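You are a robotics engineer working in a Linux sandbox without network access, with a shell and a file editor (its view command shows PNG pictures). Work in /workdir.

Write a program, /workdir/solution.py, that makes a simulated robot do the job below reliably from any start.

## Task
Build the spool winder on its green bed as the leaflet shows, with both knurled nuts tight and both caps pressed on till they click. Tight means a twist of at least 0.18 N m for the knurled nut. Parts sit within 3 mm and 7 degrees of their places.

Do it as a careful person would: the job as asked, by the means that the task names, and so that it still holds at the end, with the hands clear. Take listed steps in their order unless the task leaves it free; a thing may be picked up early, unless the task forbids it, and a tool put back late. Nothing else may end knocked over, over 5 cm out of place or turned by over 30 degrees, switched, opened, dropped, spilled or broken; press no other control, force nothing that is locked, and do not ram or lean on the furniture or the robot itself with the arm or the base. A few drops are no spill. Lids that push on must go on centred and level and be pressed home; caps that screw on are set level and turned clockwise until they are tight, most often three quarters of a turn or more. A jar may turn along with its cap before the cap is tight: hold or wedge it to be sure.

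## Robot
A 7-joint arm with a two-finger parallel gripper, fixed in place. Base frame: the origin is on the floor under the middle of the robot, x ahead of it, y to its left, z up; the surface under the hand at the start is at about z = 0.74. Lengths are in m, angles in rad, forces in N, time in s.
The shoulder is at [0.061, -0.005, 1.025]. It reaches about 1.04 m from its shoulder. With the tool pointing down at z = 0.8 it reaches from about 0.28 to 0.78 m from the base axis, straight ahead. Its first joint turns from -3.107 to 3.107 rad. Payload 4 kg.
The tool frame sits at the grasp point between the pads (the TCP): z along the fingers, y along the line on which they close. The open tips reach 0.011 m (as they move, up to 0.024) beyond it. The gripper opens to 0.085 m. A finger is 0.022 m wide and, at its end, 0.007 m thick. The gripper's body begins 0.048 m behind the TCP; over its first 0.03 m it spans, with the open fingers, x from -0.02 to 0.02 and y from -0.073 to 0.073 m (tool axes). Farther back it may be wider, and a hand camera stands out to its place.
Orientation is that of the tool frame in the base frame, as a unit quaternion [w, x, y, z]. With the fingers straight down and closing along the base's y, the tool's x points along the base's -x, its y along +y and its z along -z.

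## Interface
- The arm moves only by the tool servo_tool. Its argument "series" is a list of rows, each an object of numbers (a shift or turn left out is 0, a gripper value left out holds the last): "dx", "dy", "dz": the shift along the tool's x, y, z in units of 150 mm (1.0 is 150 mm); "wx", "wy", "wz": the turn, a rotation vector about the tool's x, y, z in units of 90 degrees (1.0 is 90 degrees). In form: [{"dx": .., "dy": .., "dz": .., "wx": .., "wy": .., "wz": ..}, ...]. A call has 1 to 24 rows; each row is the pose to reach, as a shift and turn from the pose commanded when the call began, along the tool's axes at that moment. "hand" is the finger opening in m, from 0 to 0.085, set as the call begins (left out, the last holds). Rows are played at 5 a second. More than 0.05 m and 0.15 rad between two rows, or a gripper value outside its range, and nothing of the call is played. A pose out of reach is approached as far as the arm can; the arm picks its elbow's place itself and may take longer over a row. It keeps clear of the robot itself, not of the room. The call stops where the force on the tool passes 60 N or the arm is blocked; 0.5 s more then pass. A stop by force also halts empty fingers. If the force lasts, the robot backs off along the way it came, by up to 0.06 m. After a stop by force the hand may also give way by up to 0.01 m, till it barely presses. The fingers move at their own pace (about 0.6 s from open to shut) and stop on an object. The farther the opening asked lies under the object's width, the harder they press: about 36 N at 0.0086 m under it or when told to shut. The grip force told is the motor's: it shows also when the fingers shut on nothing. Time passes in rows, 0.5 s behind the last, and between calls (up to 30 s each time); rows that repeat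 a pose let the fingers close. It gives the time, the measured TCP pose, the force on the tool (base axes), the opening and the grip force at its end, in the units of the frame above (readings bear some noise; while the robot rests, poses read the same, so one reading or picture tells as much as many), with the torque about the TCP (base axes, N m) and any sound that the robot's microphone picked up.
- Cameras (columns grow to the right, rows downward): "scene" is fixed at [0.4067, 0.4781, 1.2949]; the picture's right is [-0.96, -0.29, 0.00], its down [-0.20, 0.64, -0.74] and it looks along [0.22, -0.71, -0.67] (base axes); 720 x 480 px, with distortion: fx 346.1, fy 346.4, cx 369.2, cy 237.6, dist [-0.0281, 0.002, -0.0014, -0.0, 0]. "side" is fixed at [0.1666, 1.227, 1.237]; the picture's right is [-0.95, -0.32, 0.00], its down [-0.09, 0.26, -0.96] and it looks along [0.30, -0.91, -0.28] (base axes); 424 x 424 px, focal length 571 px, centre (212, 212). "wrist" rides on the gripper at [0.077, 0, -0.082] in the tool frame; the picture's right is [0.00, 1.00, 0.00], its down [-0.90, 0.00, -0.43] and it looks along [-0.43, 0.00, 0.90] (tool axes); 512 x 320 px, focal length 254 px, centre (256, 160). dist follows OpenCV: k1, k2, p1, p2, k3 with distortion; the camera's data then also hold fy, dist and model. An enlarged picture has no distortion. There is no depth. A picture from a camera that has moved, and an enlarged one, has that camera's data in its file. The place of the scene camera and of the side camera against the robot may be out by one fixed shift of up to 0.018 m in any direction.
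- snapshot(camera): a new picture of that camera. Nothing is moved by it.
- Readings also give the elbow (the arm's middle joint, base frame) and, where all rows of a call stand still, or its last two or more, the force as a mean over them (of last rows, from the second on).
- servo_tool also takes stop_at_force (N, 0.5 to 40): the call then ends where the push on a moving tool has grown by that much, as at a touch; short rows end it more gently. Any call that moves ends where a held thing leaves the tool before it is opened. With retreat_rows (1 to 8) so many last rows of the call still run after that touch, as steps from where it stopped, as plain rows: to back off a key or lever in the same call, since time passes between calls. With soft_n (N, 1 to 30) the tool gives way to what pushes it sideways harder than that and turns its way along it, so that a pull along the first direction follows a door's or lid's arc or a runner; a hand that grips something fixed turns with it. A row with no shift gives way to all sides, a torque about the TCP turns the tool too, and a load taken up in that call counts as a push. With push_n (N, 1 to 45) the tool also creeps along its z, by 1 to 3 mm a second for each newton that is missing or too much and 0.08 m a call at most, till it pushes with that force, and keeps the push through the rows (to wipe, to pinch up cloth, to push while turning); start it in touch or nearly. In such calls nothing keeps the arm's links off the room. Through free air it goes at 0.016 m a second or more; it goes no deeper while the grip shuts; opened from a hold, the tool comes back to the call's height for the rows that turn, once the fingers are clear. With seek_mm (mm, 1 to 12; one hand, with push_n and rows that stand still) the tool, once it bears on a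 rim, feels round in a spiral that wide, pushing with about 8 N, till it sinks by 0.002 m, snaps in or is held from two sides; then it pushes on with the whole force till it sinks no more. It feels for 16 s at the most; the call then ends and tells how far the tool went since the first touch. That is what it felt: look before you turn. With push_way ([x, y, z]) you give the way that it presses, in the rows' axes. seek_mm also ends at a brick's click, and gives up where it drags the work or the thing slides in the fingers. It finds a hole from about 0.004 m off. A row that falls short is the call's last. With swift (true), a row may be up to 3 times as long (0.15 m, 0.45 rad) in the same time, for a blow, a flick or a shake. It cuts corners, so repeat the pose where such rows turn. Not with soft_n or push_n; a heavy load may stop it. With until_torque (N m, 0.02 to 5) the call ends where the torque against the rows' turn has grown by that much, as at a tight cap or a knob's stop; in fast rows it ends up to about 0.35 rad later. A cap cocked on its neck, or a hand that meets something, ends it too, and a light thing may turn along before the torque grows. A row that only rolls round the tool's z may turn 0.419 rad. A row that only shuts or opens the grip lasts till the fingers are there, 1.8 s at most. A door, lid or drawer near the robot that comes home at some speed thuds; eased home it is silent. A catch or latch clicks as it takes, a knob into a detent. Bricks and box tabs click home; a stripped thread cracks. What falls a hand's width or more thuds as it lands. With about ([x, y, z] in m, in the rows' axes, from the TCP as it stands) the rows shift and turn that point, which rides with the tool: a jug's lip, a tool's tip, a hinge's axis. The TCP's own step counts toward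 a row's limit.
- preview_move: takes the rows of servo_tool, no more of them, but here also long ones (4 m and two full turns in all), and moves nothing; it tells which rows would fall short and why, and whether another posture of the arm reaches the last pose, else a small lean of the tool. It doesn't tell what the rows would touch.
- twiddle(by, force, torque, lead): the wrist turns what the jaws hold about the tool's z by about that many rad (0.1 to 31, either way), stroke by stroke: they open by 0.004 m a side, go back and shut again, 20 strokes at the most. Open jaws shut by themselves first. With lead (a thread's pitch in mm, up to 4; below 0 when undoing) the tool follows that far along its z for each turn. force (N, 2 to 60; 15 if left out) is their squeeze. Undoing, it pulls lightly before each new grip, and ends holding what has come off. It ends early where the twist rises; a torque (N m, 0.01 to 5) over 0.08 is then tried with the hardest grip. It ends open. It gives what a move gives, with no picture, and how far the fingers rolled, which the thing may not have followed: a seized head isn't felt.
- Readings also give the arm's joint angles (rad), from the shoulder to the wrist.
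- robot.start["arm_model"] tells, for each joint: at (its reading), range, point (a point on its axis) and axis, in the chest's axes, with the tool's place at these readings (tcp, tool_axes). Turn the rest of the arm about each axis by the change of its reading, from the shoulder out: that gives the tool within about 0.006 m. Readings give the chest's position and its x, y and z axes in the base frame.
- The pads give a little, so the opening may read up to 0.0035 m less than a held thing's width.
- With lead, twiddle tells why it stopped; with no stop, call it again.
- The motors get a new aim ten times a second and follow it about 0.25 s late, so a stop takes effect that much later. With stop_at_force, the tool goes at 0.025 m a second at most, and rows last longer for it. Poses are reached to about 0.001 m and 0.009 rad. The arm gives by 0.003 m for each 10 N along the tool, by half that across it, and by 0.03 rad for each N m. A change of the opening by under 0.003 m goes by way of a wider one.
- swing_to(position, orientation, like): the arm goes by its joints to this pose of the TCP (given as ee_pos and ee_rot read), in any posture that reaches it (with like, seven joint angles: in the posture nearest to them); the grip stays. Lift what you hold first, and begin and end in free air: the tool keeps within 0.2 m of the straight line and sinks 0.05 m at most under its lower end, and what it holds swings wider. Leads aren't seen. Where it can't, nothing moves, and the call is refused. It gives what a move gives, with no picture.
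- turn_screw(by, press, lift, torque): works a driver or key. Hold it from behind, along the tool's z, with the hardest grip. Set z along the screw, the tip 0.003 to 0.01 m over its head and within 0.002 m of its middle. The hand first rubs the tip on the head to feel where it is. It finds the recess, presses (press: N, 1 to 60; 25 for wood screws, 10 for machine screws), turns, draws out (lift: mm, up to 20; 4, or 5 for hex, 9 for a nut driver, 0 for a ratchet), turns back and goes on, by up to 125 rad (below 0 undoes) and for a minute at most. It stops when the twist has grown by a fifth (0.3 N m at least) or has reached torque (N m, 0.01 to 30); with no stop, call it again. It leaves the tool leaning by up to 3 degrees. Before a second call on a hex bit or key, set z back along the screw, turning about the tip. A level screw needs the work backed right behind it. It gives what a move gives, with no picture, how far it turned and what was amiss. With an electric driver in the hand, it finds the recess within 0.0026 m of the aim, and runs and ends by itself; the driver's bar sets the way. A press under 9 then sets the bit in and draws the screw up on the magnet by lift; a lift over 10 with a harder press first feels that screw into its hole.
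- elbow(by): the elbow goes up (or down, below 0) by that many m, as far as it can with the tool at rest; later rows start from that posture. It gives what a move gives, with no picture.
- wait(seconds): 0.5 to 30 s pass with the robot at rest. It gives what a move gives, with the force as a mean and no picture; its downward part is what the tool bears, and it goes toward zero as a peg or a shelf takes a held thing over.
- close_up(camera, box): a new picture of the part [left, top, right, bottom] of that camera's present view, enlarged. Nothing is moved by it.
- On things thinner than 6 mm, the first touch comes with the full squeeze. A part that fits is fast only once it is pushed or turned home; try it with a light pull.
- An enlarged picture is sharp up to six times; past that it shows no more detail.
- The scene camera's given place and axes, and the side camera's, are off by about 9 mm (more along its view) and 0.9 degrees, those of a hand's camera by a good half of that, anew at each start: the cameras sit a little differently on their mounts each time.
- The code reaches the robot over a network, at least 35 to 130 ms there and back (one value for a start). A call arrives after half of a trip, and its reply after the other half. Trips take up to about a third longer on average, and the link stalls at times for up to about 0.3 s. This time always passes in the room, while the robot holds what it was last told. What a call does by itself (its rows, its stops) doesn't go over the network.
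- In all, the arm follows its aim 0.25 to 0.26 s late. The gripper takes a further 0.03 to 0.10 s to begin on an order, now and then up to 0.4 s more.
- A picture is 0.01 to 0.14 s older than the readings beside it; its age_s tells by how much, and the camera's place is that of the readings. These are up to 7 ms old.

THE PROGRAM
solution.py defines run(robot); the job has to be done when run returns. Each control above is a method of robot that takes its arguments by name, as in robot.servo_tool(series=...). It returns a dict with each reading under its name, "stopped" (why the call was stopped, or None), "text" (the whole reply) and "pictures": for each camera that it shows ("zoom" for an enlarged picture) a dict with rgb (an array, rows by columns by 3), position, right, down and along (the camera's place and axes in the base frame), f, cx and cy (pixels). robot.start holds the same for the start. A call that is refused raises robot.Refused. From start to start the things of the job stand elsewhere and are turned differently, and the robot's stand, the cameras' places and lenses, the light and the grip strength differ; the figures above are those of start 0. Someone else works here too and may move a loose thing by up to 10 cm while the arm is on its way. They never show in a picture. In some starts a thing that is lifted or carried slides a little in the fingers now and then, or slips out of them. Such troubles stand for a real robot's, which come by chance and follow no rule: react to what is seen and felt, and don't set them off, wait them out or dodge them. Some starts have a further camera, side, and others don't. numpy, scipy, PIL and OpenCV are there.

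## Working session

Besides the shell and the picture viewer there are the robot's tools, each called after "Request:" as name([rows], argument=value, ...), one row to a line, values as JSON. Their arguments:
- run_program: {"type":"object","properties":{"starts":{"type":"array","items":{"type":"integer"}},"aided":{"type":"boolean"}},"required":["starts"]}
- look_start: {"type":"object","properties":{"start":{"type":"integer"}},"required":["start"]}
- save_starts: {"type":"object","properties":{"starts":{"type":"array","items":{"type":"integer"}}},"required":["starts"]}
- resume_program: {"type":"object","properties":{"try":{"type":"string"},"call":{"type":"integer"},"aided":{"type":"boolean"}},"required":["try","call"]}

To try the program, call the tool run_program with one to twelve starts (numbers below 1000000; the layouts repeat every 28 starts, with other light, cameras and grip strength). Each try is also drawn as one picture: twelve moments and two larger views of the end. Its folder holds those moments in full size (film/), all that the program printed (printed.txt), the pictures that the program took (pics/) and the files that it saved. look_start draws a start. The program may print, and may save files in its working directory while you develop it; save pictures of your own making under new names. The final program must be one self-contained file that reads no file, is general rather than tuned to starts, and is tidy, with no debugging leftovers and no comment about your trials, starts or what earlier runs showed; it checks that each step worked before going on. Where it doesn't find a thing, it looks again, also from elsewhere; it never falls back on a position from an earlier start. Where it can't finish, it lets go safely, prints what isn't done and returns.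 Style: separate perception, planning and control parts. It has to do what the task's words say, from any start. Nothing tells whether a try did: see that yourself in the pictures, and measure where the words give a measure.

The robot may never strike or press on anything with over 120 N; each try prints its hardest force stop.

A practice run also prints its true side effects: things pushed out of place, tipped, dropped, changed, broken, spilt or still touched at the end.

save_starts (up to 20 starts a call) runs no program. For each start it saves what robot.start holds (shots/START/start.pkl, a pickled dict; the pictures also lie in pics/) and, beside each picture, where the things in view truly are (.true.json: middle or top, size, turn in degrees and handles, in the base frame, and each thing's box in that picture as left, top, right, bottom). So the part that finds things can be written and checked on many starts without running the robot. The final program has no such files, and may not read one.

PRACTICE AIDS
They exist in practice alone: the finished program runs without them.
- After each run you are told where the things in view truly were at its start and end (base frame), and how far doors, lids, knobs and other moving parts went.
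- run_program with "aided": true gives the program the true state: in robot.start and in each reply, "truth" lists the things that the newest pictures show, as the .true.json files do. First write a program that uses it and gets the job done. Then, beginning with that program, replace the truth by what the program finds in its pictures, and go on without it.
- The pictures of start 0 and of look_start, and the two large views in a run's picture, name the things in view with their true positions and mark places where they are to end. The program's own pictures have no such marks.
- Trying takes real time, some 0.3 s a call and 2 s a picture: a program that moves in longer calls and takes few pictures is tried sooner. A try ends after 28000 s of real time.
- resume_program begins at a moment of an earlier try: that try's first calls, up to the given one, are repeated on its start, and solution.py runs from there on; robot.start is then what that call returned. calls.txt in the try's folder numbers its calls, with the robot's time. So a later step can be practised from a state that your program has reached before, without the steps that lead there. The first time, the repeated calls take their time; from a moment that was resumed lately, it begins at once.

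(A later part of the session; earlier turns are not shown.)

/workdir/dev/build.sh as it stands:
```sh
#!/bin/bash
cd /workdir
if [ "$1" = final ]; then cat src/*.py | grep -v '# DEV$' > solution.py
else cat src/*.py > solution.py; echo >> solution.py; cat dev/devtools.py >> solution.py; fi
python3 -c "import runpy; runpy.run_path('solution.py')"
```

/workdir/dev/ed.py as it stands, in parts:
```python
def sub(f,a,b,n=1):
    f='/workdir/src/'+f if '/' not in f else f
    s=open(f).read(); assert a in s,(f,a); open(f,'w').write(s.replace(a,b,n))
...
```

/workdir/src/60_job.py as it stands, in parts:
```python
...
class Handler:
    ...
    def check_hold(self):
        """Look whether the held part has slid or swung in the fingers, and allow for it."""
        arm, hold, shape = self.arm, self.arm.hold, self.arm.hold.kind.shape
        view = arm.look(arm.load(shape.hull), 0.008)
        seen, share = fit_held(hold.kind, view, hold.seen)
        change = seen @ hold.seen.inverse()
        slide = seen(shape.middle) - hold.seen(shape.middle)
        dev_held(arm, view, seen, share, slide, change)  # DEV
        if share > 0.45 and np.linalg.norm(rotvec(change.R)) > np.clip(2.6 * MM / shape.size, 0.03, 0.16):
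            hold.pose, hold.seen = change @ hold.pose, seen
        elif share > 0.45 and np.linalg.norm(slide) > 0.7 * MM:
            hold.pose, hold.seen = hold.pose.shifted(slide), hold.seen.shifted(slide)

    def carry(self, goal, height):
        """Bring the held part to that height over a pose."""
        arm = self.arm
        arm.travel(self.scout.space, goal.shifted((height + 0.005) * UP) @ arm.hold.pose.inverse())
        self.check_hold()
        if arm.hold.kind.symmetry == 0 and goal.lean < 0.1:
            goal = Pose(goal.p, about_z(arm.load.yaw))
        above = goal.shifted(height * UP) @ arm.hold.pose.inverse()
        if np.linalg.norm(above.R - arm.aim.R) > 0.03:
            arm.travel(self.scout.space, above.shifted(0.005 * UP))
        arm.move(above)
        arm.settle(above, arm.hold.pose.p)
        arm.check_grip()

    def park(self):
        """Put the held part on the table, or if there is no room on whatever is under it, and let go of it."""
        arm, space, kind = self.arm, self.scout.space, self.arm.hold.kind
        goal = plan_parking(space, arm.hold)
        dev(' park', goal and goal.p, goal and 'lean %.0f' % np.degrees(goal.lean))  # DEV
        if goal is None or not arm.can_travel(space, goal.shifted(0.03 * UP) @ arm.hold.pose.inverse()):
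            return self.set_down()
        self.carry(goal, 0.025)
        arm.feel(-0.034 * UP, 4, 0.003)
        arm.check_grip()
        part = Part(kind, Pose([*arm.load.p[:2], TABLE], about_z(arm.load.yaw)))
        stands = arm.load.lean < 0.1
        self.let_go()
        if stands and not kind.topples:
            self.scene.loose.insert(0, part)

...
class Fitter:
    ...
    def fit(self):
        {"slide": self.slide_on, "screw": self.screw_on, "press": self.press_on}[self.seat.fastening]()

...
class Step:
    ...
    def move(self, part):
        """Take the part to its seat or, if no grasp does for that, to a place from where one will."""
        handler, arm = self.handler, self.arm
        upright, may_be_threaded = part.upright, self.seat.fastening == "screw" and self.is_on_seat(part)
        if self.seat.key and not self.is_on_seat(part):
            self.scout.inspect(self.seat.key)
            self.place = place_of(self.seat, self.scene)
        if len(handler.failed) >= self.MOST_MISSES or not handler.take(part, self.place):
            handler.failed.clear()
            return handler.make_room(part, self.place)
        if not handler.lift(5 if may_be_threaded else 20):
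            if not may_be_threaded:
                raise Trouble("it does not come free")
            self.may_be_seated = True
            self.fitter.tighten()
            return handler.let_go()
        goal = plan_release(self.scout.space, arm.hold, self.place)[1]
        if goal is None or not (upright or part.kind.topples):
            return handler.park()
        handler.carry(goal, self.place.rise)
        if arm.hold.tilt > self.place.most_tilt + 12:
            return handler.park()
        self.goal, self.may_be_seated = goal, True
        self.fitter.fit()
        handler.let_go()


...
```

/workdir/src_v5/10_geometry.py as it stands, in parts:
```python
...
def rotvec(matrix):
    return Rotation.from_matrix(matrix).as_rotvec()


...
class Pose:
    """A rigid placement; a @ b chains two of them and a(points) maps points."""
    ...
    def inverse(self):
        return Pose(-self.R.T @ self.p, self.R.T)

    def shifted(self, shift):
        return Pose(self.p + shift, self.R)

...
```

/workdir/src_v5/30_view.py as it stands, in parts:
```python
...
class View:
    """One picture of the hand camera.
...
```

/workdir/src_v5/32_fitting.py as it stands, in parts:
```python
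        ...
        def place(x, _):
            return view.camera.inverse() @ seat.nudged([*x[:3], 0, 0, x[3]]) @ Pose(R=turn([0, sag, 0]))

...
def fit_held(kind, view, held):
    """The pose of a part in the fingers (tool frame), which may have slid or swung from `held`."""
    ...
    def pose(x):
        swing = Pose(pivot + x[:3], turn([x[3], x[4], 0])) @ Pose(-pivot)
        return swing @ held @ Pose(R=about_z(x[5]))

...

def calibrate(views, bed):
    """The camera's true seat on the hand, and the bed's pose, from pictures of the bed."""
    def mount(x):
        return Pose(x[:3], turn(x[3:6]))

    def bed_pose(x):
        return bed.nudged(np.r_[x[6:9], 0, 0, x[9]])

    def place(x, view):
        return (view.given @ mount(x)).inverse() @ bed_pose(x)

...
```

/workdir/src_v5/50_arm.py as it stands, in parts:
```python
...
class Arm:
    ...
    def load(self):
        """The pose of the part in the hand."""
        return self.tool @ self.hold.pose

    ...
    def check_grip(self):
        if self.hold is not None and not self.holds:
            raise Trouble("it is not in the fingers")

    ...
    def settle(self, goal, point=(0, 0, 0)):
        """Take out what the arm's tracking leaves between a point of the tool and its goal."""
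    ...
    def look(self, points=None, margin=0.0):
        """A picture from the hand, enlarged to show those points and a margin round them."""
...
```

View /tmp/a.png

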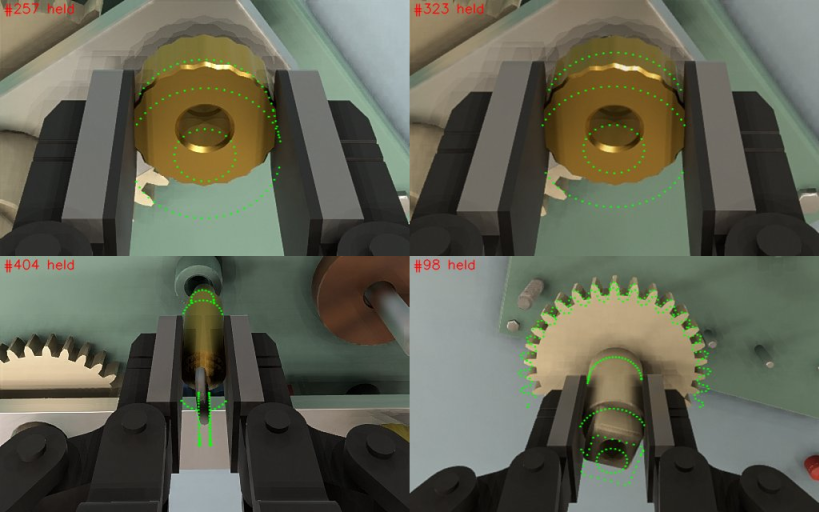

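```bash
cd /workdir; python3 - <<'E'
import sys; sys.path.insert(0,'dev')
from ed import *
sub('32_fitting.py','''def calibrate(views, bed):''','''def refit_held(kind, view, held):
    """As fit_held, for a part that may since have slid a good way down between the pads."""
    fits = [fit_held(kind, view, held.shifted(-drop * MM * view.tool.R[2])) for drop in (0, 3, 6, 9)]
    best = max(fits, key=lambda fit: fit[1])
    return best if best[1] > fits[0][1] + 0.15 else fits[0]


def calibrate(views, bed):''')
sub('60_job.py','''        """Look whether the held part has slid or swung in the fingers, and allow for it."""''',
'''        """Look whether the held part has slid or swung, and allow for it; False if it is not between the pads."""''')
sub('60_job.py','''        view = arm.look(arm.load(shape.hull), 0.008)
        seen, share = fit_held(hold.kind, view, hold.seen)
''','''        view = arm.look(arm.load(shape.hull), 0.008)
        seen, share = refit_held(hold.kind, view, hold.seen)
''')
sub('60_job.py','''            hold.pose, hold.seen = hold.pose.shifted(slide), hold.seen.shifted(slide)

    def carry(self, goal, height):
        """Bring the held part to that height over a pose."""''','''            hold.pose, hold.seen = hold.pose.shifted(slide), hold.seen.shifted(slide)
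        return share > 0.25

    def carry(self, goal, height):
        """Bring the held part to that height over a pose; False if it is not known how it sits in the hand then."""''')
sub('60_job.py','''        self.check_hold()
        if arm.hold.kind.symmetry == 0''','''        seen = self.check_hold()
        if arm.hold.kind.symmetry == 0''')
sub('60_job.py','''        arm.settle(above, arm.hold.pose.p)
        arm.check_grip()

    def park''','''        arm.settle(above, arm.hold.pose.p)
        arm.check_grip()
        return seen

    def park''')
sub('60_job.py','''        self.carry(goal, 0.025)
''','''        seen = self.carry(goal, 0.025)
''')
sub('60_job.py','''        stands = arm.load.lean < 0.1
''','''        stands = seen and arm.load.lean < 0.1
''')
sub('60_job.py','''        handler.carry(goal, self.place.rise)
        if arm.hold.tilt > self.place.most_tilt + 12:
''','''        if not handler.carry(goal, self.place.rise) or arm.hold.tilt > self.place.most_tilt + 12:
''')
E
dev/build.sh; ls runs/044_start154/pics | sed -n 20,26p; cat runs/044_start154/pics/$(ls runs/044_start154/pics | grep zoom.json | head -1) | tr -d ' \n' | cut -c1-400
```

```text
021_zoom.png
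025_zoom.json
025_zoom.png
026_zoom.json
026_zoom.png
028_zoom.json
028_zoom.png
{"position":[0.5871,0.0002,1.1473],"right":[-0.0009,-1.0,-0.0047],"down":[-0.9712,-0.0003,0.2383],"along":[-0.2383,0.0048,-0.9712],"f":254.1,"cx":256.0,"cy":160.0,"age_s":0.037}
```

```bash
cd /workdir; cat > dev/held_test.py <<'E'
import runpy,pickle,glob,re,json,sys,os,numpy as np,cv2
from PIL import Image
G=runpy.run_path('/workdir/solution.py'); globals().update({k:v for k,v in G.items() if not k.startswith('__')})
def load(run,n):
    d=pickle.load(open(f'{run}/v{n:04d}.pkl','rb'))
    pic=json.load(open(f'{run}/pics/{n:03d}_zoom.json')); pic['rgb']=np.array(Image.open(f'{run}/pics/{n:03d}_zoom.png').convert('RGB'))
    pic['position']=d['given'][0]; pic['right'],pic['down'],pic['along']=d['given'][1].T
    v=View(pic,Pose(*d['given']).inverse()@Pose(*d['cam']),Pose(*d['tool']),d['opening'],d.get('tint'))
    return v,d
cnt=0
for run in sorted(glob.glob('runs/039_start137')+glob.glob('runs/04[24]*')):
    last=None
    for l in open(run+'/log.txt'):
        m=re.search(r'#(\d+)\]   measure',l)
        if m: last=int(m[1])
        m=re.search(r'#(\d+)\]   held (.*?) d .* s([\d.]+)',l)
        if m:
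            kind=next(k for k in KINDS if k.name==m[2])
            v0,d0=load(run,last); v,d=load(run,int(m[1]))
            seen0=fit_held(kind,v0,v0.tool.inverse()@Pose(*d0['pose']))[0]
            a,sa=fit_held(kind,v,seen0); b,sb=refit_held(kind,v,seen0); cnt+=1
            if sb!=sa or sb<0.5: print(run[5:],m[1],kind.name,'%.2f->%.2f'%(sa,sb),np.round((b(kind.shape.middle)-seen0(kind.shape.middle))*1e3,1),np.round(np.degrees(rotvec(b.R@seen0.R.T)),1))
print(cnt)
E
timeout 550 python3 dev/held_test.py
```

```text
Traceback (most recent call last):
  File "/workdir/dev/held_test.py", line 19, in <module>
    v0,d0=load(run,last); v,d=load(run,int(m[1]))
                              ~~~~^^^^^^^^^^^^^^^
  File "/workdir/dev/held_test.py", line 6, in load
    pic=json.load(open(f'{run}/pics/{n:03d}_zoom.json')); pic['rgb']=np.array(Image.open(f'{run}/pics/{n:03d}_zoom.png').convert('RGB'))
                  ~~~~^^^^^^^^^^^^^^^^^^^^^^^^^^^^^^^^^
FileNotFoundError: [Errno 2] No such file or directory: 'runs/039_start137/pics/090_zoom.json'
```

```bash
cd /workdir; ls runs/039_start137/pics | grep zoom.png | sed -n 40,56p | tr '\n' ' '; ls runs/039_start137/pics | wc -l; ls runs/039_start137/v*.pkl | sed -n 30,46p | tr '\n' ' '; sed -n 84,92p runs/039_start137/calls.txt
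```

```text
078_zoom.png 080_zoom.png 083_zoom.png 087_zoom.png 089_zoom.png 092_zoom.png 097_zoom.png 102_zoom.png 106_zoom.png 110_zoom.png 120_zoom.png 125_zoom.png 130_zoom.png 135_zoom.png 142_zoom.png 151_zoom.png 157_zoom.png 274
runs/039_start137/v0064.pkl runs/039_start137/v0066.pkl runs/039_start137/v0068.pkl runs/039_start137/v0071.pkl runs/039_start137/v0073.pkl runs/039_start137/v0075.pkl runs/039_start137/v0079.pkl runs/039_start137/v0083.pkl runs/039_start137/v0087.pkl runs/039_start137/v0090.pkl runs/039_start137/v0099.pkl runs/039_start137/v0103.pkl runs/039_start137/v0107.pkl runs/039_start137/v0112.pkl runs/039_start137/v0118.pkl runs/039_start137/v0126.pkl runs/039_start137/v0131.pkl 84 143.0 s servo_tool
85 144.0 s servo_tool
86 145.7 s servo_tool
87 145.8 s close_up
88 148.0 s servo_tool
89 152.8 s servo_tool
90 153.0 s close_up
91 154.1 s servo_tool
92 155.1 s servo_tool
```

```bash
cd /workdir; python3 - <<'E'
s=open('dev/held_test.py').read()
s=s.replace("""    pic=json.load(open(f'{run}/pics/{n:03d}_zoom.json')); pic['rgb']=np.array(Image.open(f'{run}/pics/{n:03d}_zoom.png').convert('RGB'))
""","""    calls=[int(l.split()[0]) for l in open(run+'/calls.txt') if l.strip().endswith('close_up')]
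    files=sorted(glob.glob(run+'/pics/*_zoom.json'),key=lambda f:int(os.path.basename(f).split('_')[0]))
    f=files[calls.index(n)]
    pic=json.load(open(f)); pic['rgb']=np.array(Image.open(f[:-4]+'png').convert('RGB'))
    assert abs(pic['f']-d['f'])<1,(pic['f'],d['f'])
""")
open('dev/held_test.py','w').write(s)
E
timeout 550 python3 dev/held_test.py 2>&1 | tail -40
```

```text
039_start137 257 knurled nut 0.21->0.92 [0.2 0.  5. ] [-0.   0.1  0. ]
039_start137 452 bare spool 0.73->0.91 [-0.2 -0.  -0.1] [-0.2  1.5  0. ]
042_start139 491 silk cone 0.62->0.90 [-1.8  0.7  5.7] [-0.3 -1.8  0. ]
044_start153 478 silk cone 0.71->0.89 [ 0.9 -0.   4.7] [ 0.  -0.7  0. ]
044_start154 98 large gear 0.40->0.96 [-0.   0.   6.4] [-0.1  0.1  0.3]
044_start154 323 knurled nut 0.23->0.94 [ 0.1 -0.   4.7] [ 0.  -0.3 -0. ]
044_start158 404 thread guide 0.38->0.64 [0.1 0.1 7.5] [-0.4  1.6 -2.3]
044_start159 497 spool cap 0.13->0.13 [0.  0.1 0.2] [-0.  -2.4 -0. ]
044_start159 577 spool cap 0.10->0.10 [-0.  -0.1 -0.2] [0.  0.4 0. ]
044_start159 602 spool cap 0.21->0.21 [-0.1  0.1 -0.3] [-0.   0.6  0. ]
419
```

Request:
run_program(starts=[161,162,163,164,165,166,167,168,169,170,171,172])

```text
start 161: the program ran to its end; ended at 2070 s after 900 calls; force stops 0; side effects: none; picture: runs/045_start161/film.png
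truly, at the start (base frame, m): large gear middle [0.618, 0.358, 0.767], turned -169.0 degrees; medium gear middle [0.748, 0.359, 0.748], turned 56.0 degrees; spindle gear middle [0.656, 0.446, 0.777], turned 135.0 degrees; gear bridge middle [0.74, 0.13, 0.756], turned -90.0 degrees; spacer middle [0.907, -0.157, 0.748], turned -13.0 degrees; spacer middle [0.497, -0.005, 0.748], turned 2.0 degrees; crank handle middle [0.49, 0.088, 0.76], turned 175.0 degrees; bare spool middle [0.648, -0.19, 0.76], turned -20.0 degrees; thread guide middle [0.74, -0.155, 0.774], turned -90.0 degrees; cone disc middle [0.515, -0.091, 0.745], turned 49.0 degrees; silk cone middle [0.478, -0.221, 0.777], turned -171.0 degrees; knurled nut middle [0.791, 0.102, 0.747], turned 136.0 degrees; knurled nut middle [0.468, 0.157, 0.747], turned 41.0 degrees; crank cap middle [0.759, -0.038, 0.747], turned -23.0 degrees; spool cap middle [0.804, -0.082, 0.747], turned -39.0 degrees
truly, at the end (base frame, m): large gear middle [0.58, 0.185, 0.779], turned 90.0 degrees; medium gear middle [0.58, 0.127, 0.76], turned 101.0 degrees; spindle gear middle [0.58, 0.09, 0.789], turned 146.0 degrees; gear bridge middle [0.581, 0.139, 0.772], turned -90.0 degrees; spacer middle [0.581, 0.236, 0.76], turned 20.0 degrees; spacer middle [0.58, 0.042, 0.76], turned 42.0 degrees; crank handle middle [0.58, 0.162, 0.816], turned -90.0 degrees; bare spool middle [0.581, 0.09, 0.798], turned 52.0 degrees; thread guide middle [0.647, 0.118, 0.786], turned -92.0 degrees; cone disc middle [0.641, 0.048, 0.757], turned 71.0 degrees; silk cone middle [0.641, 0.048, 0.799], turned 148.0 degrees; knurled nut middle [0.58, 0.042, 0.783], turned -125.0 degrees; knurled nut middle [0.58, 0.236, 0.783], turned 148.0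 degrees; crank cap middle [0.58, 0.185, 0.814], turned 65.0 degrees; spool cap middle [0.58, 0.09, 0.826], turned 171.0 degrees; spool winder leaflet middle [0.929, 0.13, 0.873], turned -90.0 degrees
thread guide: it is not in the fingers
thread guide: it is not in the fingers
crank handle: it is not in the fingers
silk cone: it is not in the fingers
spool cap: it is not in the fingers
The spool winder is built.

start 162: the program ran to its end; ended at 1318 s after 587 calls; force stops 0; side effects: none; picture: runs/045_start162/film.png
truly, at the start (base frame, m): large gear middle [0.34, 0.188, 0.767], turned 97.0 degrees; medium gear middle [0.628, 0.318, 0.748], turned -89.0 degrees; spindle gear middle [0.612, 0.461, 0.777], turned 17.0 degrees; gear bridge middle [0.69, 0.13, 0.756], turned -90.0 degrees; spacer middle [0.577, -0.117, 0.748], turned 154.0 degrees; spacer middle [0.552, -0.046, 0.748], turned 115.0 degrees; crank handle middle [0.733, 0.439, 0.76], turned -91.0 degrees; bare spool middle [0.41, -0.008, 0.76], turned -53.0 degrees; thread guide middle [0.69, -0.155, 0.774], turned -90.0 degrees; cone disc middle [0.449, -0.147, 0.745], turned -176.0 degrees; silk cone middle [0.605, -0.19, 0.777], turned 134.0 degrees; knurled nut middle [0.817, -0.144, 0.747], turned 150.0 degrees; knurled nut middle [0.623, -0.088, 0.747], turned -7.0 degrees; crank cap middle [0.464, 0.261, 0.747], turned 105.0 degrees; spool cap middle [0.367, 0.118, 0.747], turned 76.0 degrees
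truly, at the end (base frame, m): large gear middle [0.53, 0.185, 0.779], turned 90.0 degrees; medium gear middle [0.53, 0.127, 0.76], turned -42.0 degrees; spindle gear middle [0.53, 0.091, 0.789], turned -117.0 degrees; gear bridge middle [0.531, 0.138, 0.772], turned -90.0 degrees; spacer middle [0.53, 0.042, 0.76], turned -155.0 degrees; spacer middle [0.531, 0.236, 0.76], turned -156.0 degrees; crank handle middle [0.529, 0.162, 0.816], turned -90.0 degrees; bare spool middle [0.529, 0.091, 0.798], turned 6.0 degrees; thread guide middle [0.597, 0.118, 0.786], turned -91.0 degrees; cone disc middle [0.591, 0.048, 0.757], turned -156.0 degrees; silk cone middle [0.592, 0.047, 0.799], turned 153.0 degrees; knurled nut middle [0.53, 0.236, 0.783], turned 8.0 degrees; knurled nut middle [0.53, 0.042, 0.783], turned 141.0 degrees; crank cap middle [0.53, 0.185, 0.814], turned 114.0 degrees; spool cap middle [0.53, 0.091, 0.826], turned 55.0 degrees; spool winder leaflet middle [0.854, 0.167, 0.873], turned -85.0 degrees
large gear: it is not in the fingers
The spool winder is built.

start 163: the program ran to its end; ended at 1312 s after 576 calls; force stops 0; side effects: none; picture: runs/045_start163/film.png
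truly, at the start (base frame, m): large gear middle [0.52, 0.237, 0.767], turned -111.0 degrees; medium gear middle [0.698, 0.349, 0.748], turned 12.0 degrees; spindle gear middle [0.41, 0.054, 0.777], turned 85.0 degrees; gear bridge middle [0.69, 0.03, 0.756], turned -90.0 degrees; spacer middle [0.704, -0.113, 0.748], turned 11.0 degrees; spacer middle [0.51, -0.262, 0.748], turned 8.0 degrees; crank handle middle [0.718, 0.225, 0.76], turned 34.0 degrees; bare spool middle [0.639, 0.013, 0.76], turned 156.0 degrees; thread guide middle [0.69, -0.255, 0.774], turned -90.0 degrees; cone disc middle [0.543, -0.161, 0.745], turned 96.0 degrees; silk cone middle [0.427, -0.021, 0.777], turned -163.0 degrees; knurled nut middle [0.582, -0.253, 0.747], turned -116.0 degrees; knurled nut middle [0.434, -0.255, 0.747], turned 28.0 degrees; crank cap middle [0.397, -0.133, 0.747], turned 98.0 degrees; spool cap middle [0.448, -0.344, 0.747], turned -31.0 degrees
truly, at the end (base frame, m): large gear middle [0.53, 0.085, 0.779], turned -90.0 degrees; medium gear middle [0.53, 0.027, 0.76], turned 59.0 degrees; spindle gear middle [0.53, -0.009, 0.789], turned -1.0 degrees; gear bridge middle [0.53, 0.04, 0.772], turned -90.0 degrees; spacer middle [0.529, -0.058, 0.76], turned 21.0 degrees; spacer middle [0.53, 0.137, 0.76], turned 127.0 degrees; crank handle middle [0.53, 0.062, 0.816], turned -90.0 degrees; bare spool middle [0.53, -0.009, 0.798], turned 105.0 degrees; thread guide middle [0.597, 0.018, 0.786], turned -91.0 degrees; cone disc middle [0.591, -0.053, 0.757], turned 104.0 degrees; silk cone middle [0.592, -0.052, 0.799], turned -173.0 degrees; knurled nut middle [0.53, -0.058, 0.783], turned 161.0 degrees; knurled nut middle [0.53, 0.136, 0.783], turned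 -131.0 degrees; crank cap middle [0.53, 0.085, 0.814], turned 38.0 degrees; spool cap middle [0.53, -0.009, 0.826], turned -100.0 degrees; spool winder leaflet middle [0.876, -0.055, 0.873], turned -89.0 degrees
large gear: it is no longer where it was
knurled nut: it is not in the fingers
The spool winder is built.

start 164: the program ran to its end; ended at 1253 s after 548 calls; force stops 0; side effects: none; picture: runs/045_start164/film.png
truly, at the start (base frame, m): large gear middle [0.675, 0.165, 0.767], turned -98.0 degrees; medium gear middle [0.408, 0.113, 0.748], turned 159.0 degrees; spindle gear middle [0.492, 0.218, 0.777], turned 121.0 degrees; gear bridge middle [0.692, -0.024, 0.756], turned -85.0 degrees; spacer middle [0.703, -0.243, 0.748], turned 140.0 degrees; spacer middle [0.629, -0.219, 0.748], turned 58.0 degrees; crank handle middle [0.397, -0.038, 0.76], turned -115.0 degrees; bare spool middle [0.336, -0.18, 0.76], turned -147.0 degrees; thread guide middle [0.69, -0.305, 0.774], turned -90.0 degrees; cone disc middle [0.514, -0.367, 0.745], turned -171.0 degrees; silk cone middle [0.411, -0.118, 0.777], turned 80.0 degrees; knurled nut middle [0.701, -0.391, 0.747], turned 129.0 degrees; knurled nut middle [0.808, -0.318, 0.747], turned 60.0 degrees; crank cap middle [0.524, -0.207, 0.747], turned 63.0 degrees; spool cap middle [0.58, -0.224, 0.747], turned 81.0 degrees; floss card middle [0.509, 0.397, 0.763], turned -90.0 degrees
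truly, at the end (base frame, m): large gear middle [0.53, 0.035, 0.779], turned -90.0 degrees; medium gear middle [0.53, -0.023, 0.76], turned 62.0 degrees; spindle gear middle [0.53, -0.059, 0.789], turned 175.0 degrees; gear bridge middle [0.53, -0.012, 0.772], turned -90.0 degrees; spacer middle [0.53, -0.107, 0.76], turned 120.0 degrees; spacer middle [0.53, 0.087, 0.76], turned 178.0 degrees; crank handle middle [0.53, 0.012, 0.816], turned -90.0 degrees; bare spool middle [0.53, -0.059, 0.798], turned -176.0 degrees; thread guide middle [0.597, -0.032, 0.786], turned -91.0 degrees; cone disc middle [0.591, -0.102, 0.757], turned 129.0 degrees; silk cone middle [0.59, -0.102, 0.799], turned 80.0 degrees; knurled nut middle [0.53, 0.086, 0.783], turned -172.0 degrees; knurled nut middle [0.53, -0.108, 0.783], turned -99.0 degrees; crank cap middle [0.53, 0.035, 0.814], turned 83.0 degrees; spool cap middle [0.53, -0.059, 0.826], turned 91.0 degrees; spool winder leaflet middle [0.879, -0.02, 0.873], turned -90.0 degrees
The spool winder is built.

start 165: the program ran to its end; ended at 1483 s after 639 calls; force stops 0; side effects: none; picture: runs/045_start165/film.png
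truly, at the start (base frame, m): large gear middle [0.437, -0.022, 0.767], turned 18.0 degrees; medium gear middle [0.586, 0.385, 0.748], turned -78.0 degrees; spindle gear middle [0.586, 0.269, 0.777], turned -13.0 degrees; gear bridge middle [0.74, 0.03, 0.756], turned -90.0 degrees; spacer middle [0.55, -0.244, 0.748], turned 87.0 degrees; spacer middle [0.709, -0.135, 0.748], turned 176.0 degrees; crank handle middle [0.656, 0.227, 0.76], turned 74.0 degrees; bare spool middle [0.671, -0.328, 0.76], turned 61.0 degrees; thread guide middle [0.74, -0.255, 0.774], turned -90.0 degrees; cone disc middle [0.406, -0.122, 0.745], turned -141.0 degrees; silk cone middle [0.802, -0.252, 0.777], turned 180.0 degrees; knurled nut middle [0.764, -0.116, 0.747], turned -7.0 degrees; knurled nut middle [0.596, -0.142, 0.747], turned -13.0 degrees; crank cap middle [0.496, 0.083, 0.747], turned 73.0 degrees; spool cap middle [0.488, -0.266, 0.747], turned -2.0 degrees; floss card middle [0.559, 0.447, 0.763], turned -90.0 degrees
truly, at the end (base frame, m): large gear middle [0.58, 0.086, 0.779], turned 90.0 degrees; medium gear middle [0.58, 0.027, 0.76], turned 42.0 degrees; spindle gear middle [0.58, -0.009, 0.789], turned 60.0 degrees; gear bridge middle [0.579, 0.04, 0.772], turned -90.0 degrees; spacer middle [0.58, -0.057, 0.76], turned 69.0 degrees; spacer middle [0.58, 0.137, 0.76], turned -93.0 degrees; crank handle middle [0.58, 0.062, 0.816], turned -90.0 degrees; bare spool middle [0.58, -0.008, 0.798], turned -76.0 degrees; thread guide middle [0.647, 0.018, 0.786], turned -89.0 degrees; cone disc middle [0.642, -0.052, 0.757], turned -131.0 degrees; silk cone middle [0.64, -0.051, 0.799], turned -170.0 degrees; knurled nut middle [0.58, 0.136, 0.783], turned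 135.0 degrees; knurled nut middle [0.58, -0.058, 0.783], turned 144.0 degrees; crank cap middle [0.58, 0.085, 0.814], turned 73.0 degrees; spool cap middle [0.58, -0.009, 0.826], turned 28.0 degrees; spool winder leaflet middle [0.929, 0.03, 0.873], turned -90.0 degrees
medium gear: it is no longer where it was
thread guide: it is not in the fingers
The spool winder is built.

start 166: the program ran to its end; ended at 1535 s after 664 calls; force stops 0; side effects: none; picture: runs/045_start166/film.png
truly, at the start (base frame, m): large gear middle [0.706, 0.215, 0.767], turned -1.0 degrees; medium gear middle [0.509, 0.355, 0.748], turned -48.0 degrees; spindle gear middle [0.821, 0.341, 0.777], turned 179.0 degrees; gear bridge middle [0.74, 0.03, 0.756], turned -90.0 degrees; spacer middle [0.752, -0.207, 0.748], turned 34.0 degrees; spacer middle [0.697, -0.302, 0.748], turned 154.0 degrees; crank handle middle [0.462, 0.117, 0.76], turned -29.0 degrees; bare spool middle [0.486, -0.258, 0.76], turned -163.0 degrees; thread guide middle [0.74, -0.255, 0.774], turned -90.0 degrees; cone disc middle [0.413, -0.068, 0.745], turned 130.0 degrees; silk cone middle [0.471, 0.023, 0.777], turned 57.0 degrees; knurled nut middle [0.5, -0.2, 0.747], turned -171.0 degrees; knurled nut middle [0.546, -0.141, 0.747], turned 115.0 degrees; crank cap middle [0.791, 0.085, 0.747], turned -114.0 degrees; spool cap middle [0.53, 0.059, 0.747], turned 164.0 degrees; floss card middle [0.559, 0.447, 0.763], turned -90.0 degrees
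truly, at the end (base frame, m): large gear middle [0.58, 0.085, 0.779], turned -90.0 degrees; medium gear middle [0.58, 0.027, 0.76], turned 0.0 degrees; spindle gear middle [0.58, -0.009, 0.789], turned -153.0 degrees; gear bridge middle [0.579, 0.039, 0.772], turned -90.0 degrees; spacer middle [0.58, -0.058, 0.76], turned 102.0 degrees; spacer middle [0.58, 0.137, 0.76], turned -117.0 degrees; crank handle middle [0.579, 0.062, 0.816], turned -90.0 degrees; bare spool middle [0.579, -0.009, 0.798], turned 164.0 degrees; thread guide middle [0.647, 0.018, 0.786], turned -90.0 degrees; cone disc middle [0.641, -0.051, 0.757], turned 139.0 degrees; silk cone middle [0.64, -0.051, 0.799], turned 57.0 degrees; knurled nut middle [0.58, 0.136, 0.783], turned 51.0 degrees; knurled nut middle [0.58, -0.058, 0.783], turned -74.0 degrees; crank cap middle [0.58, 0.085, 0.814], turned -164.0 degrees; spool cap middle [0.58, -0.009, 0.826], turned 164.0 degrees; spool winder leaflet middle [0.929, 0.03, 0.873], turned -90.0 degrees
The spool winder is built.

start 167: the program ran to its end; ended at 1203 s after 520 calls; force stops 0; side effects: none; picture: runs/045_start167/film.png
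truly, at the start (base frame, m): large gear middle [0.462, 0.097, 0.767], turned -147.0 degrees; medium gear middle [0.425, 0.225, 0.748], turned -44.0 degrees; spindle gear middle [0.719, 0.301, 0.777], turned -65.0 degrees; gear bridge middle [0.74, 0.13, 0.756], turned -90.0 degrees; spacer middle [0.516, -0.003, 0.748], turned -3.0 degrees; spacer middle [0.436, -0.171, 0.748], turned -134.0 degrees; crank handle middle [0.644, 0.419, 0.76], turned 97.0 degrees; bare spool middle [0.414, 0.007, 0.76], turned 16.0 degrees; thread guide middle [0.74, -0.155, 0.774], turned -90.0 degrees; cone disc middle [0.517, -0.123, 0.745], turned 84.0 degrees; silk cone middle [0.877, -0.188, 0.777], turned 78.0 degrees; knurled nut middle [0.784, -0.034, 0.747], turned -168.0 degrees; knurled nut middle [0.687, -0.084, 0.747], turned -133.0 degrees; crank cap middle [0.572, -0.102, 0.747], turned 155.0 degrees; spool cap middle [0.623, -0.086, 0.747], turned -92.0 degrees
truly, at the end (base frame, m): large gear middle [0.58, 0.185, 0.779], turned -90.0 degrees; medium gear middle [0.58, 0.128, 0.76], turned 0.0 degrees; spindle gear middle [0.58, 0.091, 0.789], turned -30.0 degrees; gear bridge middle [0.58, 0.139, 0.772], turned -90.0 degrees; spacer middle [0.581, 0.236, 0.76], turned 86.0 degrees; spacer middle [0.58, 0.043, 0.76], turned -65.0 degrees; crank handle middle [0.579, 0.162, 0.816], turned -90.0 degrees; bare spool middle [0.58, 0.091, 0.798], turned 67.0 degrees; thread guide middle [0.647, 0.119, 0.786], turned -90.0 degrees; cone disc middle [0.641, 0.049, 0.757], turned 102.0 degrees; silk cone middle [0.64, 0.049, 0.799], turned 98.0 degrees; knurled nut middle [0.58, 0.042, 0.783], turned -17.0 degrees; knurled nut middle [0.58, 0.236, 0.783], turned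 31.0 degrees; crank cap middle [0.58, 0.185, 0.814], turned 175.0 degrees; spool cap middle [0.58, 0.091, 0.826], turned -83.0 degrees; spool winder leaflet middle [0.929, 0.13, 0.873], turned -90.0 degrees
The spool winder is built.

start 168: the program ran to its end; ended at 1418 s after 647 calls; force stops 0; side effects: none; picture: runs/045_start168/film.png
truly, at the start (base frame, m): large gear middle [0.447, 0.252, 0.767], turned 79.0 degrees; medium gear middle [0.69, 0.376, 0.748], turned 100.0 degrees; spindle gear middle [0.778, 0.397, 0.777], turned -119.0 degrees; gear bridge middle [0.74, 0.08, 0.756], turned -90.0 degrees; spacer middle [0.82, -0.246, 0.748], turned -139.0 degrees; spacer middle [0.661, -0.203, 0.748], turned -145.0 degrees; crank handle middle [0.656, 0.287, 0.76], turned -164.0 degrees; bare spool middle [0.712, -0.133, 0.76], turned 40.0 degrees; thread guide middle [0.74, -0.205, 0.774], turned -90.0 degrees; cone disc middle [0.45, -0.155, 0.745], turned 163.0 degrees; silk cone middle [0.569, -0.098, 0.777], turned -95.0 degrees; knurled nut middle [0.736, -0.075, 0.747], turned -165.0 degrees; knurled nut middle [0.682, -0.28, 0.747], turned 139.0 degrees; crank cap middle [0.527, -0.258, 0.747], turned 165.0 degrees; spool cap middle [0.482, -0.063, 0.747], turned -40.0 degrees
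truly, at the end (base frame, m): large gear middle [0.58, 0.135, 0.779], turned 90.0 degrees; medium gear middle [0.58, 0.077, 0.76], turned 140.0 degrees; spindle gear middle [0.58, 0.041, 0.789], turned -90.0 degrees; gear bridge middle [0.581, 0.089, 0.772], turned -90.0 degrees; spacer middle [0.581, 0.186, 0.76], turned -20.0 degrees; spacer middle [0.581, -0.008, 0.76], turned 158.0 degrees; crank handle middle [0.579, 0.112, 0.816], turned -89.0 degrees; bare spool middle [0.58, 0.04, 0.798], turned -11.0 degrees; thread guide middle [0.647, 0.068, 0.786], turned -90.0 degrees; cone disc middle [0.642, -0.002, 0.757], turned -167.0 degrees; silk cone middle [0.642, -0.002, 0.799], turned -94.0 degrees; knurled nut middle [0.58, -0.008, 0.783], turned -47.0 degrees; knurled nut middle [0.58, 0.186, 0.783], turned -134.0 degrees; crank cap middle [0.58, 0.135, 0.814], turned -165.0 degrees; spool cap middle [0.58, 0.041, 0.826], turned -20.0 degrees; spool winder leaflet middle [0.931, 0.085, 0.873], turned -90.0 degrees
spacer: it is no longer where it was
The spool winder is built.

start 169: the program ran to its end; ended at 1309 s after 558 calls; force stops 0; side effects: none; picture: runs/045_start169/film.png
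truly, at the start (base frame, m): large gear middle [0.355, 0.107, 0.767], turned -82.0 degrees; medium gear middle [0.713, 0.437, 0.748], turned -130.0 degrees; spindle gear middle [0.689, 0.288, 0.777], turned 167.0 degrees; gear bridge middle [0.69, 0.13, 0.756], turned -90.0 degrees; spacer middle [0.403, -0.072, 0.748], turned 170.0 degrees; spacer middle [0.661, -0.207, 0.748], turned 37.0 degrees; crank handle middle [0.43, 0.292, 0.76], turned 96.0 degrees; bare spool middle [0.637, 0.034, 0.76], turned -94.0 degrees; thread guide middle [0.69, -0.155, 0.774], turned -90.0 degrees; cone disc middle [0.602, -0.067, 0.745], turned -165.0 degrees; silk cone middle [0.683, -0.053, 0.777], turned -142.0 degrees; knurled nut middle [0.375, 0.012, 0.747], turned 53.0 degrees; knurled nut middle [0.737, 0.137, 0.747], turned -108.0 degrees; crank cap middle [0.817, -0.215, 0.747], turned 177.0 degrees; spool cap middle [0.699, -0.22, 0.747], turned -157.0 degrees
truly, at the end (base frame, m): large gear middle [0.53, 0.185, 0.779], turned -90.0 degrees; medium gear middle [0.53, 0.128, 0.76], turned -78.0 degrees; spindle gear middle [0.53, 0.09, 0.789], turned 56.0 degrees; gear bridge middle [0.53, 0.138, 0.772], turned -91.0 degrees; spacer middle [0.53, 0.043, 0.76], turned -141.0 degrees; spacer middle [0.53, 0.236, 0.76], turned 96.0 degrees; crank handle middle [0.53, 0.162, 0.816], turned -90.0 degrees; bare spool middle [0.53, 0.09, 0.798], turned -45.0 degrees; thread guide middle [0.597, 0.119, 0.786], turned -90.0 degrees; cone disc middle [0.591, 0.048, 0.757], turned -139.0 degrees; silk cone middle [0.591, 0.048, 0.799], turned -133.0 degrees; knurled nut middle [0.53, 0.236, 0.783], turned -165.0 degrees; knurled nut middle [0.53, 0.042, 0.783], turned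 2.0 degrees; crank cap middle [0.53, 0.185, 0.814], turned -103.0 degrees; spool cap middle [0.53, 0.09, 0.826], turned 153.0 degrees; spool winder leaflet middle [0.879, 0.13, 0.873], turned -90.0 degrees
The spool winder is built.

start 170: the program ran to its end; ended at 1226 s after 534 calls; force stops 0; side effects: none; picture: runs/045_start170/film.png
truly, at the start (base frame, m): large gear middle [0.614, 0.048, 0.767], turned -96.0 degrees; medium gear middle [0.44, 0.08, 0.748], turned -118.0 degrees; spindle gear middle [0.745, -0.039, 0.777], turned 180.0 degrees; gear bridge middle [0.69, -0.17, 0.756], turned -90.0 degrees; spacer middle [0.674, -0.025, 0.748], turned 10.0 degrees; spacer middle [0.65, -0.37, 0.748], turned 103.0 degrees; crank handle middle [0.519, 0.026, 0.76], turned -91.0 degrees; bare spool middle [0.394, -0.25, 0.76], turned 144.0 degrees; thread guide middle [0.69, -0.455, 0.774], turned -90.0 degrees; cone disc middle [0.507, -0.499, 0.745], turned -6.0 degrees; silk cone middle [0.63, -0.434, 0.777], turned 21.0 degrees; knurled nut middle [0.312, -0.338, 0.747], turned 129.0 degrees; knurled nut middle [0.712, -0.344, 0.747], turned -158.0 degrees; crank cap middle [0.446, -0.243, 0.747], turned 152.0 degrees; spool cap middle [0.643, -0.187, 0.747], turned -148.0 degrees
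truly, at the end (base frame, m): large gear middle [0.53, -0.115, 0.779], turned -90.0 degrees; medium gear middle [0.53, -0.172, 0.76], turned 160.0 degrees; spindle gear middle [0.53, -0.209, 0.789], turned -59.0 degrees; gear bridge middle [0.529, -0.161, 0.772], turned -90.0 degrees; spacer middle [0.53, -0.258, 0.76], turned -31.0 degrees; spacer middle [0.529, -0.064, 0.76], turned 103.0 degrees; crank handle middle [0.529, -0.138, 0.816], turned -90.0 degrees; bare spool middle [0.529, -0.209, 0.798], turned 121.0 degrees; thread guide middle [0.597, -0.182, 0.786], turned -90.0 degrees; cone disc middle [0.591, -0.251, 0.757], turned -16.0 degrees; silk cone middle [0.59, -0.252, 0.799], turned 41.0 degrees; knurled nut middle [0.53, -0.064, 0.783], turned -37.0 degrees; knurled nut middle [0.53, -0.258, 0.783], turned 32.0 degrees; crank cap middle [0.53, -0.115, 0.814], turned 172.0 degrees; spool cap middle [0.53, -0.209, 0.826], turned -167.0 degrees; spool winder leaflet middle [0.882, -0.192, 0.873], turned -90.0 degrees
knurled nut: it is no longer where it was
The spool winder is built.

start 171: the program ran to its end; ended at 1456 s after 638 calls; force stops 0; side effects: none; picture: runs/045_start171/film.png
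truly, at the start (base frame, m): large gear middle [0.512, 0.374, 0.767], turned -83.0 degrees; medium gear middle [0.613, 0.352, 0.748], turned -133.0 degrees; spindle gear middle [0.743, 0.292, 0.777], turned 88.0 degrees; gear bridge middle [0.74, 0.08, 0.756], turned -90.0 degrees; spacer middle [0.689, 0.093, 0.748], turned -14.0 degrees; spacer middle [0.789, -0.256, 0.748], turned 55.0 degrees; crank handle middle [0.727, 0.38, 0.76], turned 100.0 degrees; bare spool middle [0.49, 0.065, 0.76], turned 68.0 degrees; thread guide middle [0.74, -0.205, 0.774], turned -90.0 degrees; cone disc middle [0.769, -0.09, 0.745], turned -156.0 degrees; silk cone middle [0.676, -0.264, 0.777], turned -144.0 degrees; knurled nut middle [0.654, -0.161, 0.747], turned -120.0 degrees; knurled nut middle [0.49, -0.022, 0.747], turned 61.0 degrees; crank cap middle [0.476, 0.207, 0.747], turned 62.0 degrees; spool cap middle [0.798, 0.013, 0.747], turned -132.0 degrees; floss card middle [0.559, 0.497, 0.763], turned -90.0 degrees
truly, at the end (base frame, m): large gear middle [0.58, 0.135, 0.779], turned -90.0 degrees; medium gear middle [0.58, 0.077, 0.76], turned -20.0 degrees; spindle gear middle [0.58, 0.041, 0.789], turned 120.0 degrees; gear bridge middle [0.579, 0.089, 0.772], turned -90.0 degrees; spacer middle [0.58, -0.007, 0.76], turned -54.0 degrees; crank handle middle [0.58, 0.112, 0.816], turned -90.0 degrees; bare spool middle [0.579, 0.041, 0.798], turned 108.0 degrees; thread guide middle [0.647, 0.068, 0.786], turned -91.0 degrees; cone disc middle [0.641, -0.001, 0.757], turned -156.0 degrees; silk cone middle [0.64, -0.002, 0.799], turned 176.0 degrees; knurled nut middle [0.58, -0.008, 0.783], turned 38.0 degrees; knurled nut middle [0.58, 0.186, 0.783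], turned -135.0 degrees; crank cap middle [0.58, 0.135, 0.814], turned 43.0 degrees; spool cap middle [0.58, 0.041, 0.826], turned -93.0 degrees; spool winder leaflet middle [0.924, 0.092, 0.873], turned -90.0 degrees
medium gear: it is not in the fingers
The spool winder is built.

start 172: the program ran to its end; ended at 1137 s after 497 calls; force stops 0; side effects: none; picture: runs/045_start172/film.png
truly, at the start (base frame, m): large gear middle [0.524, 0.429, 0.767], turned 112.0 degrees; medium gear middle [0.656, 0.322, 0.748], turned -103.0 degrees; spindle gear middle [0.302, 0.241, 0.777], turned -94.0 degrees; gear bridge middle [0.69, 0.13, 0.756], turned -90.0 degrees; spacer middle [0.419, -0.198, 0.748], turned 43.0 degrees; spacer middle [0.735, 0.004, 0.748], turned 92.0 degrees; crank handle middle [0.645, 0.45, 0.76], turned 46.0 degrees; bare spool middle [0.386, -0.114, 0.76], turned 17.0 degrees; thread guide middle [0.69, -0.155, 0.774], turned -90.0 degrees; cone disc middle [0.662, -0.232, 0.745], turned -162.0 degrees; silk cone middle [0.674, -0.062, 0.777], turned -62.0 degrees; knurled nut middle [0.594, -0.13, 0.747], turned 129.0 degrees; knurled nut middle [0.52, -0.086, 0.747], turned -18.0 degrees; crank cap middle [0.388, 0.111, 0.747], turned 43.0 degrees; spool cap middle [0.741, 0.127, 0.747], turned -137.0 degrees; floss card middle [0.509, 0.547, 0.763], turned -90.0 degrees
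truly, at the end (base frame, m): large gear middle [0.53, 0.185, 0.779], turned 90.0 degrees; medium gear middle [0.53, 0.127, 0.76], turned -60.0 degrees; spindle gear middle [0.53, 0.09, 0.789], turned -59.0 degrees; gear bridge middle [0.531, 0.139, 0.772], turned -90.0 degrees; spacer middle [0.53, 0.236, 0.76], turned 132.0 degrees; spacer middle [0.53, 0.042, 0.76], turned 164.0 degrees; crank handle middle [0.529, 0.162, 0.816], turned -90.0 degrees; bare spool middle [0.53, 0.09, 0.798], turned 89.0 degrees; thread guide middle [0.597, 0.118, 0.786], turned -91.0 degrees; cone disc middle [0.591, 0.048, 0.757], turned 144.0 degrees; silk cone middle [0.591, 0.048, 0.799], turned -42.0 degrees; knurled nut middle [0.53, 0.236, 0.783], turned -43.0 degrees; knurled nut middle [0.53, 0.042, 0.783], turned 130.0 degrees; crank cap middle [0.53, 0.185, 0.814], turned 53.0 degrees; spool cap middle [0.53, 0.09, 0.826], turned 83.0 degrees; spool winder leaflet middle [0.879, 0.13, 0.873], turned -90.0 degrees
The spool winder is built.
```

```bash
cd /workdir; for d in runs/045*; do echo -n "$(basename $d):$(grep -c 'heard:.*snap' $d/log.txt)/$(grep -c 'rose to the torque' $d/log.txt)/$(grep -c 'crack' $d/log.txt) "; done; echo; grep -h "twiddled" runs/04[245]*/log.txt | awk '{print $4}' | cut -c1-4 | sort | uniq -c; dev/build.sh final; wc solution.py; grep -n -i "dev\b\|dev_\|debug\|todo\|open(\|pickle\|imwrite\|start [0-9]\|trial\|truth" solution.py; python3 -m pyflakes solution.py 2>&1 | head; awk 'length>120' solution.py | wc -l; sed -n 1,104p solution.py
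```

```text
045_start161:2/2/0 045_start162:2/2/0 045_start163:2/2/0 045_start164:2/2/0 045_start165:2/2/0 045_start166:2/2/0 045_start167:2/2/0 045_start168:2/2/0 045_start169:2/2/0 045_start170:2/2/0 045_start171:2/2/0 045_start172:2/2/0 
      3 0.22
     19 0.23
     16 0.24
     12 0.25
     13 0.26
      3 0.27
    155 0.28
  2562  14578 124117 solution.py
python3.13: No module named pyflakes
0
"""Builds the spool winder on its bed, step by step as the leaflet shows."""

import math
import re
from dataclasses import dataclass, replace
from functools import cached_property, lru_cache, partial
from itertools import groupby, product, takewhile

import cv2
import numpy as np
from scipy import ndimage
from scipy.optimize import least_squares
from scipy.spatial.transform import Rotation

# ---------------------------------------------------------------------------
# Geometry
# ---------------------------------------------------------------------------

MM = 1e-3
UP = np.array([0.0, 0.0, 1.0])
TABLE = 0.74


def turn(vector):
    return Rotation.from_rotvec(vector).as_matrix()


def rotvec(matrix):
    return Rotation.from_matrix(matrix).as_rotvec()


def about_z(angle):
    return turn(UP * angle)


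def unit(vector):
    return vector / np.maximum(np.linalg.norm(vector, axis=-1, keepdims=True), 1e-12)


def wrap(angle, period=2 * np.pi):
    return (angle + period / 2) % period - period / 2


def level(vector):
    return np.array([vector[0], vector[1], 0.0])


def levelled(direction, most):
    """A direction turned toward the level by that angle at most."""
    return turn(unit(np.cross(direction, level(direction))) * min(abs(np.arcsin(direction[2])), most)) @ direction


def angle_between(a, b):
    return float(np.arctan2(np.linalg.norm(np.cross(a, b)), np.dot(a, b)))


def box_surface(low, high, spacing):
    axes = [np.linspace(a, b, max(2, int(np.ceil((b - a) / spacing)) + 1)) for a, b in zip(low, high)]
    grid = np.stack(np.meshgrid(*axes, indexing="ij"), -1).reshape(-1, 3)
    return grid[((grid == np.array(low)) | (grid == np.array(high))).any(1)]


class Pose:
    """A rigid placement; a @ b chains two of them and a(points) maps points."""

    def __init__(self, p=(0, 0, 0), R=None):
        self.p = np.array(p, float)
        self.R = np.eye(3) if R is None else np.array(R, float)

    def __call__(self, points):
        return np.asarray(points, float) @ self.R.T + self.p

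    def __matmul__(self, other):
        return Pose(self(other.p), self.R @ other.R)

    def inverse(self):
        return Pose(-self.R.T @ self.p, self.R.T)

    def shifted(self, shift):
        return Pose(self.p + shift, self.R)

    def leaned(self, vector, centre):
        """Turned about a point by that rotation vector."""
        return Pose(centre, turn(vector)) @ self.shifted(-centre)

    def turned(self, angle, centre=None):
        """Turned about the vertical through `centre`, or in place."""
        return self.leaned(angle * UP, self.p if centre is None else centre)

    def nudged(self, twist):
        """Shifted by twist[:3] and turned in place by twist[3:], in the outer axes."""
        return Pose(self.p + twist[:3], turn(twist[3:6]) @ self.R)

    @property
    def yaw(self):
        return float(np.arctan2(self.R[1, 0], self.R[0, 0]))

    @property
    def lean(self):
        return angle_between(self.R[:, 2], UP)


EYE_ON_TOOL = np.array([0.077, 0, -0.082])      # about where the camera rides
```

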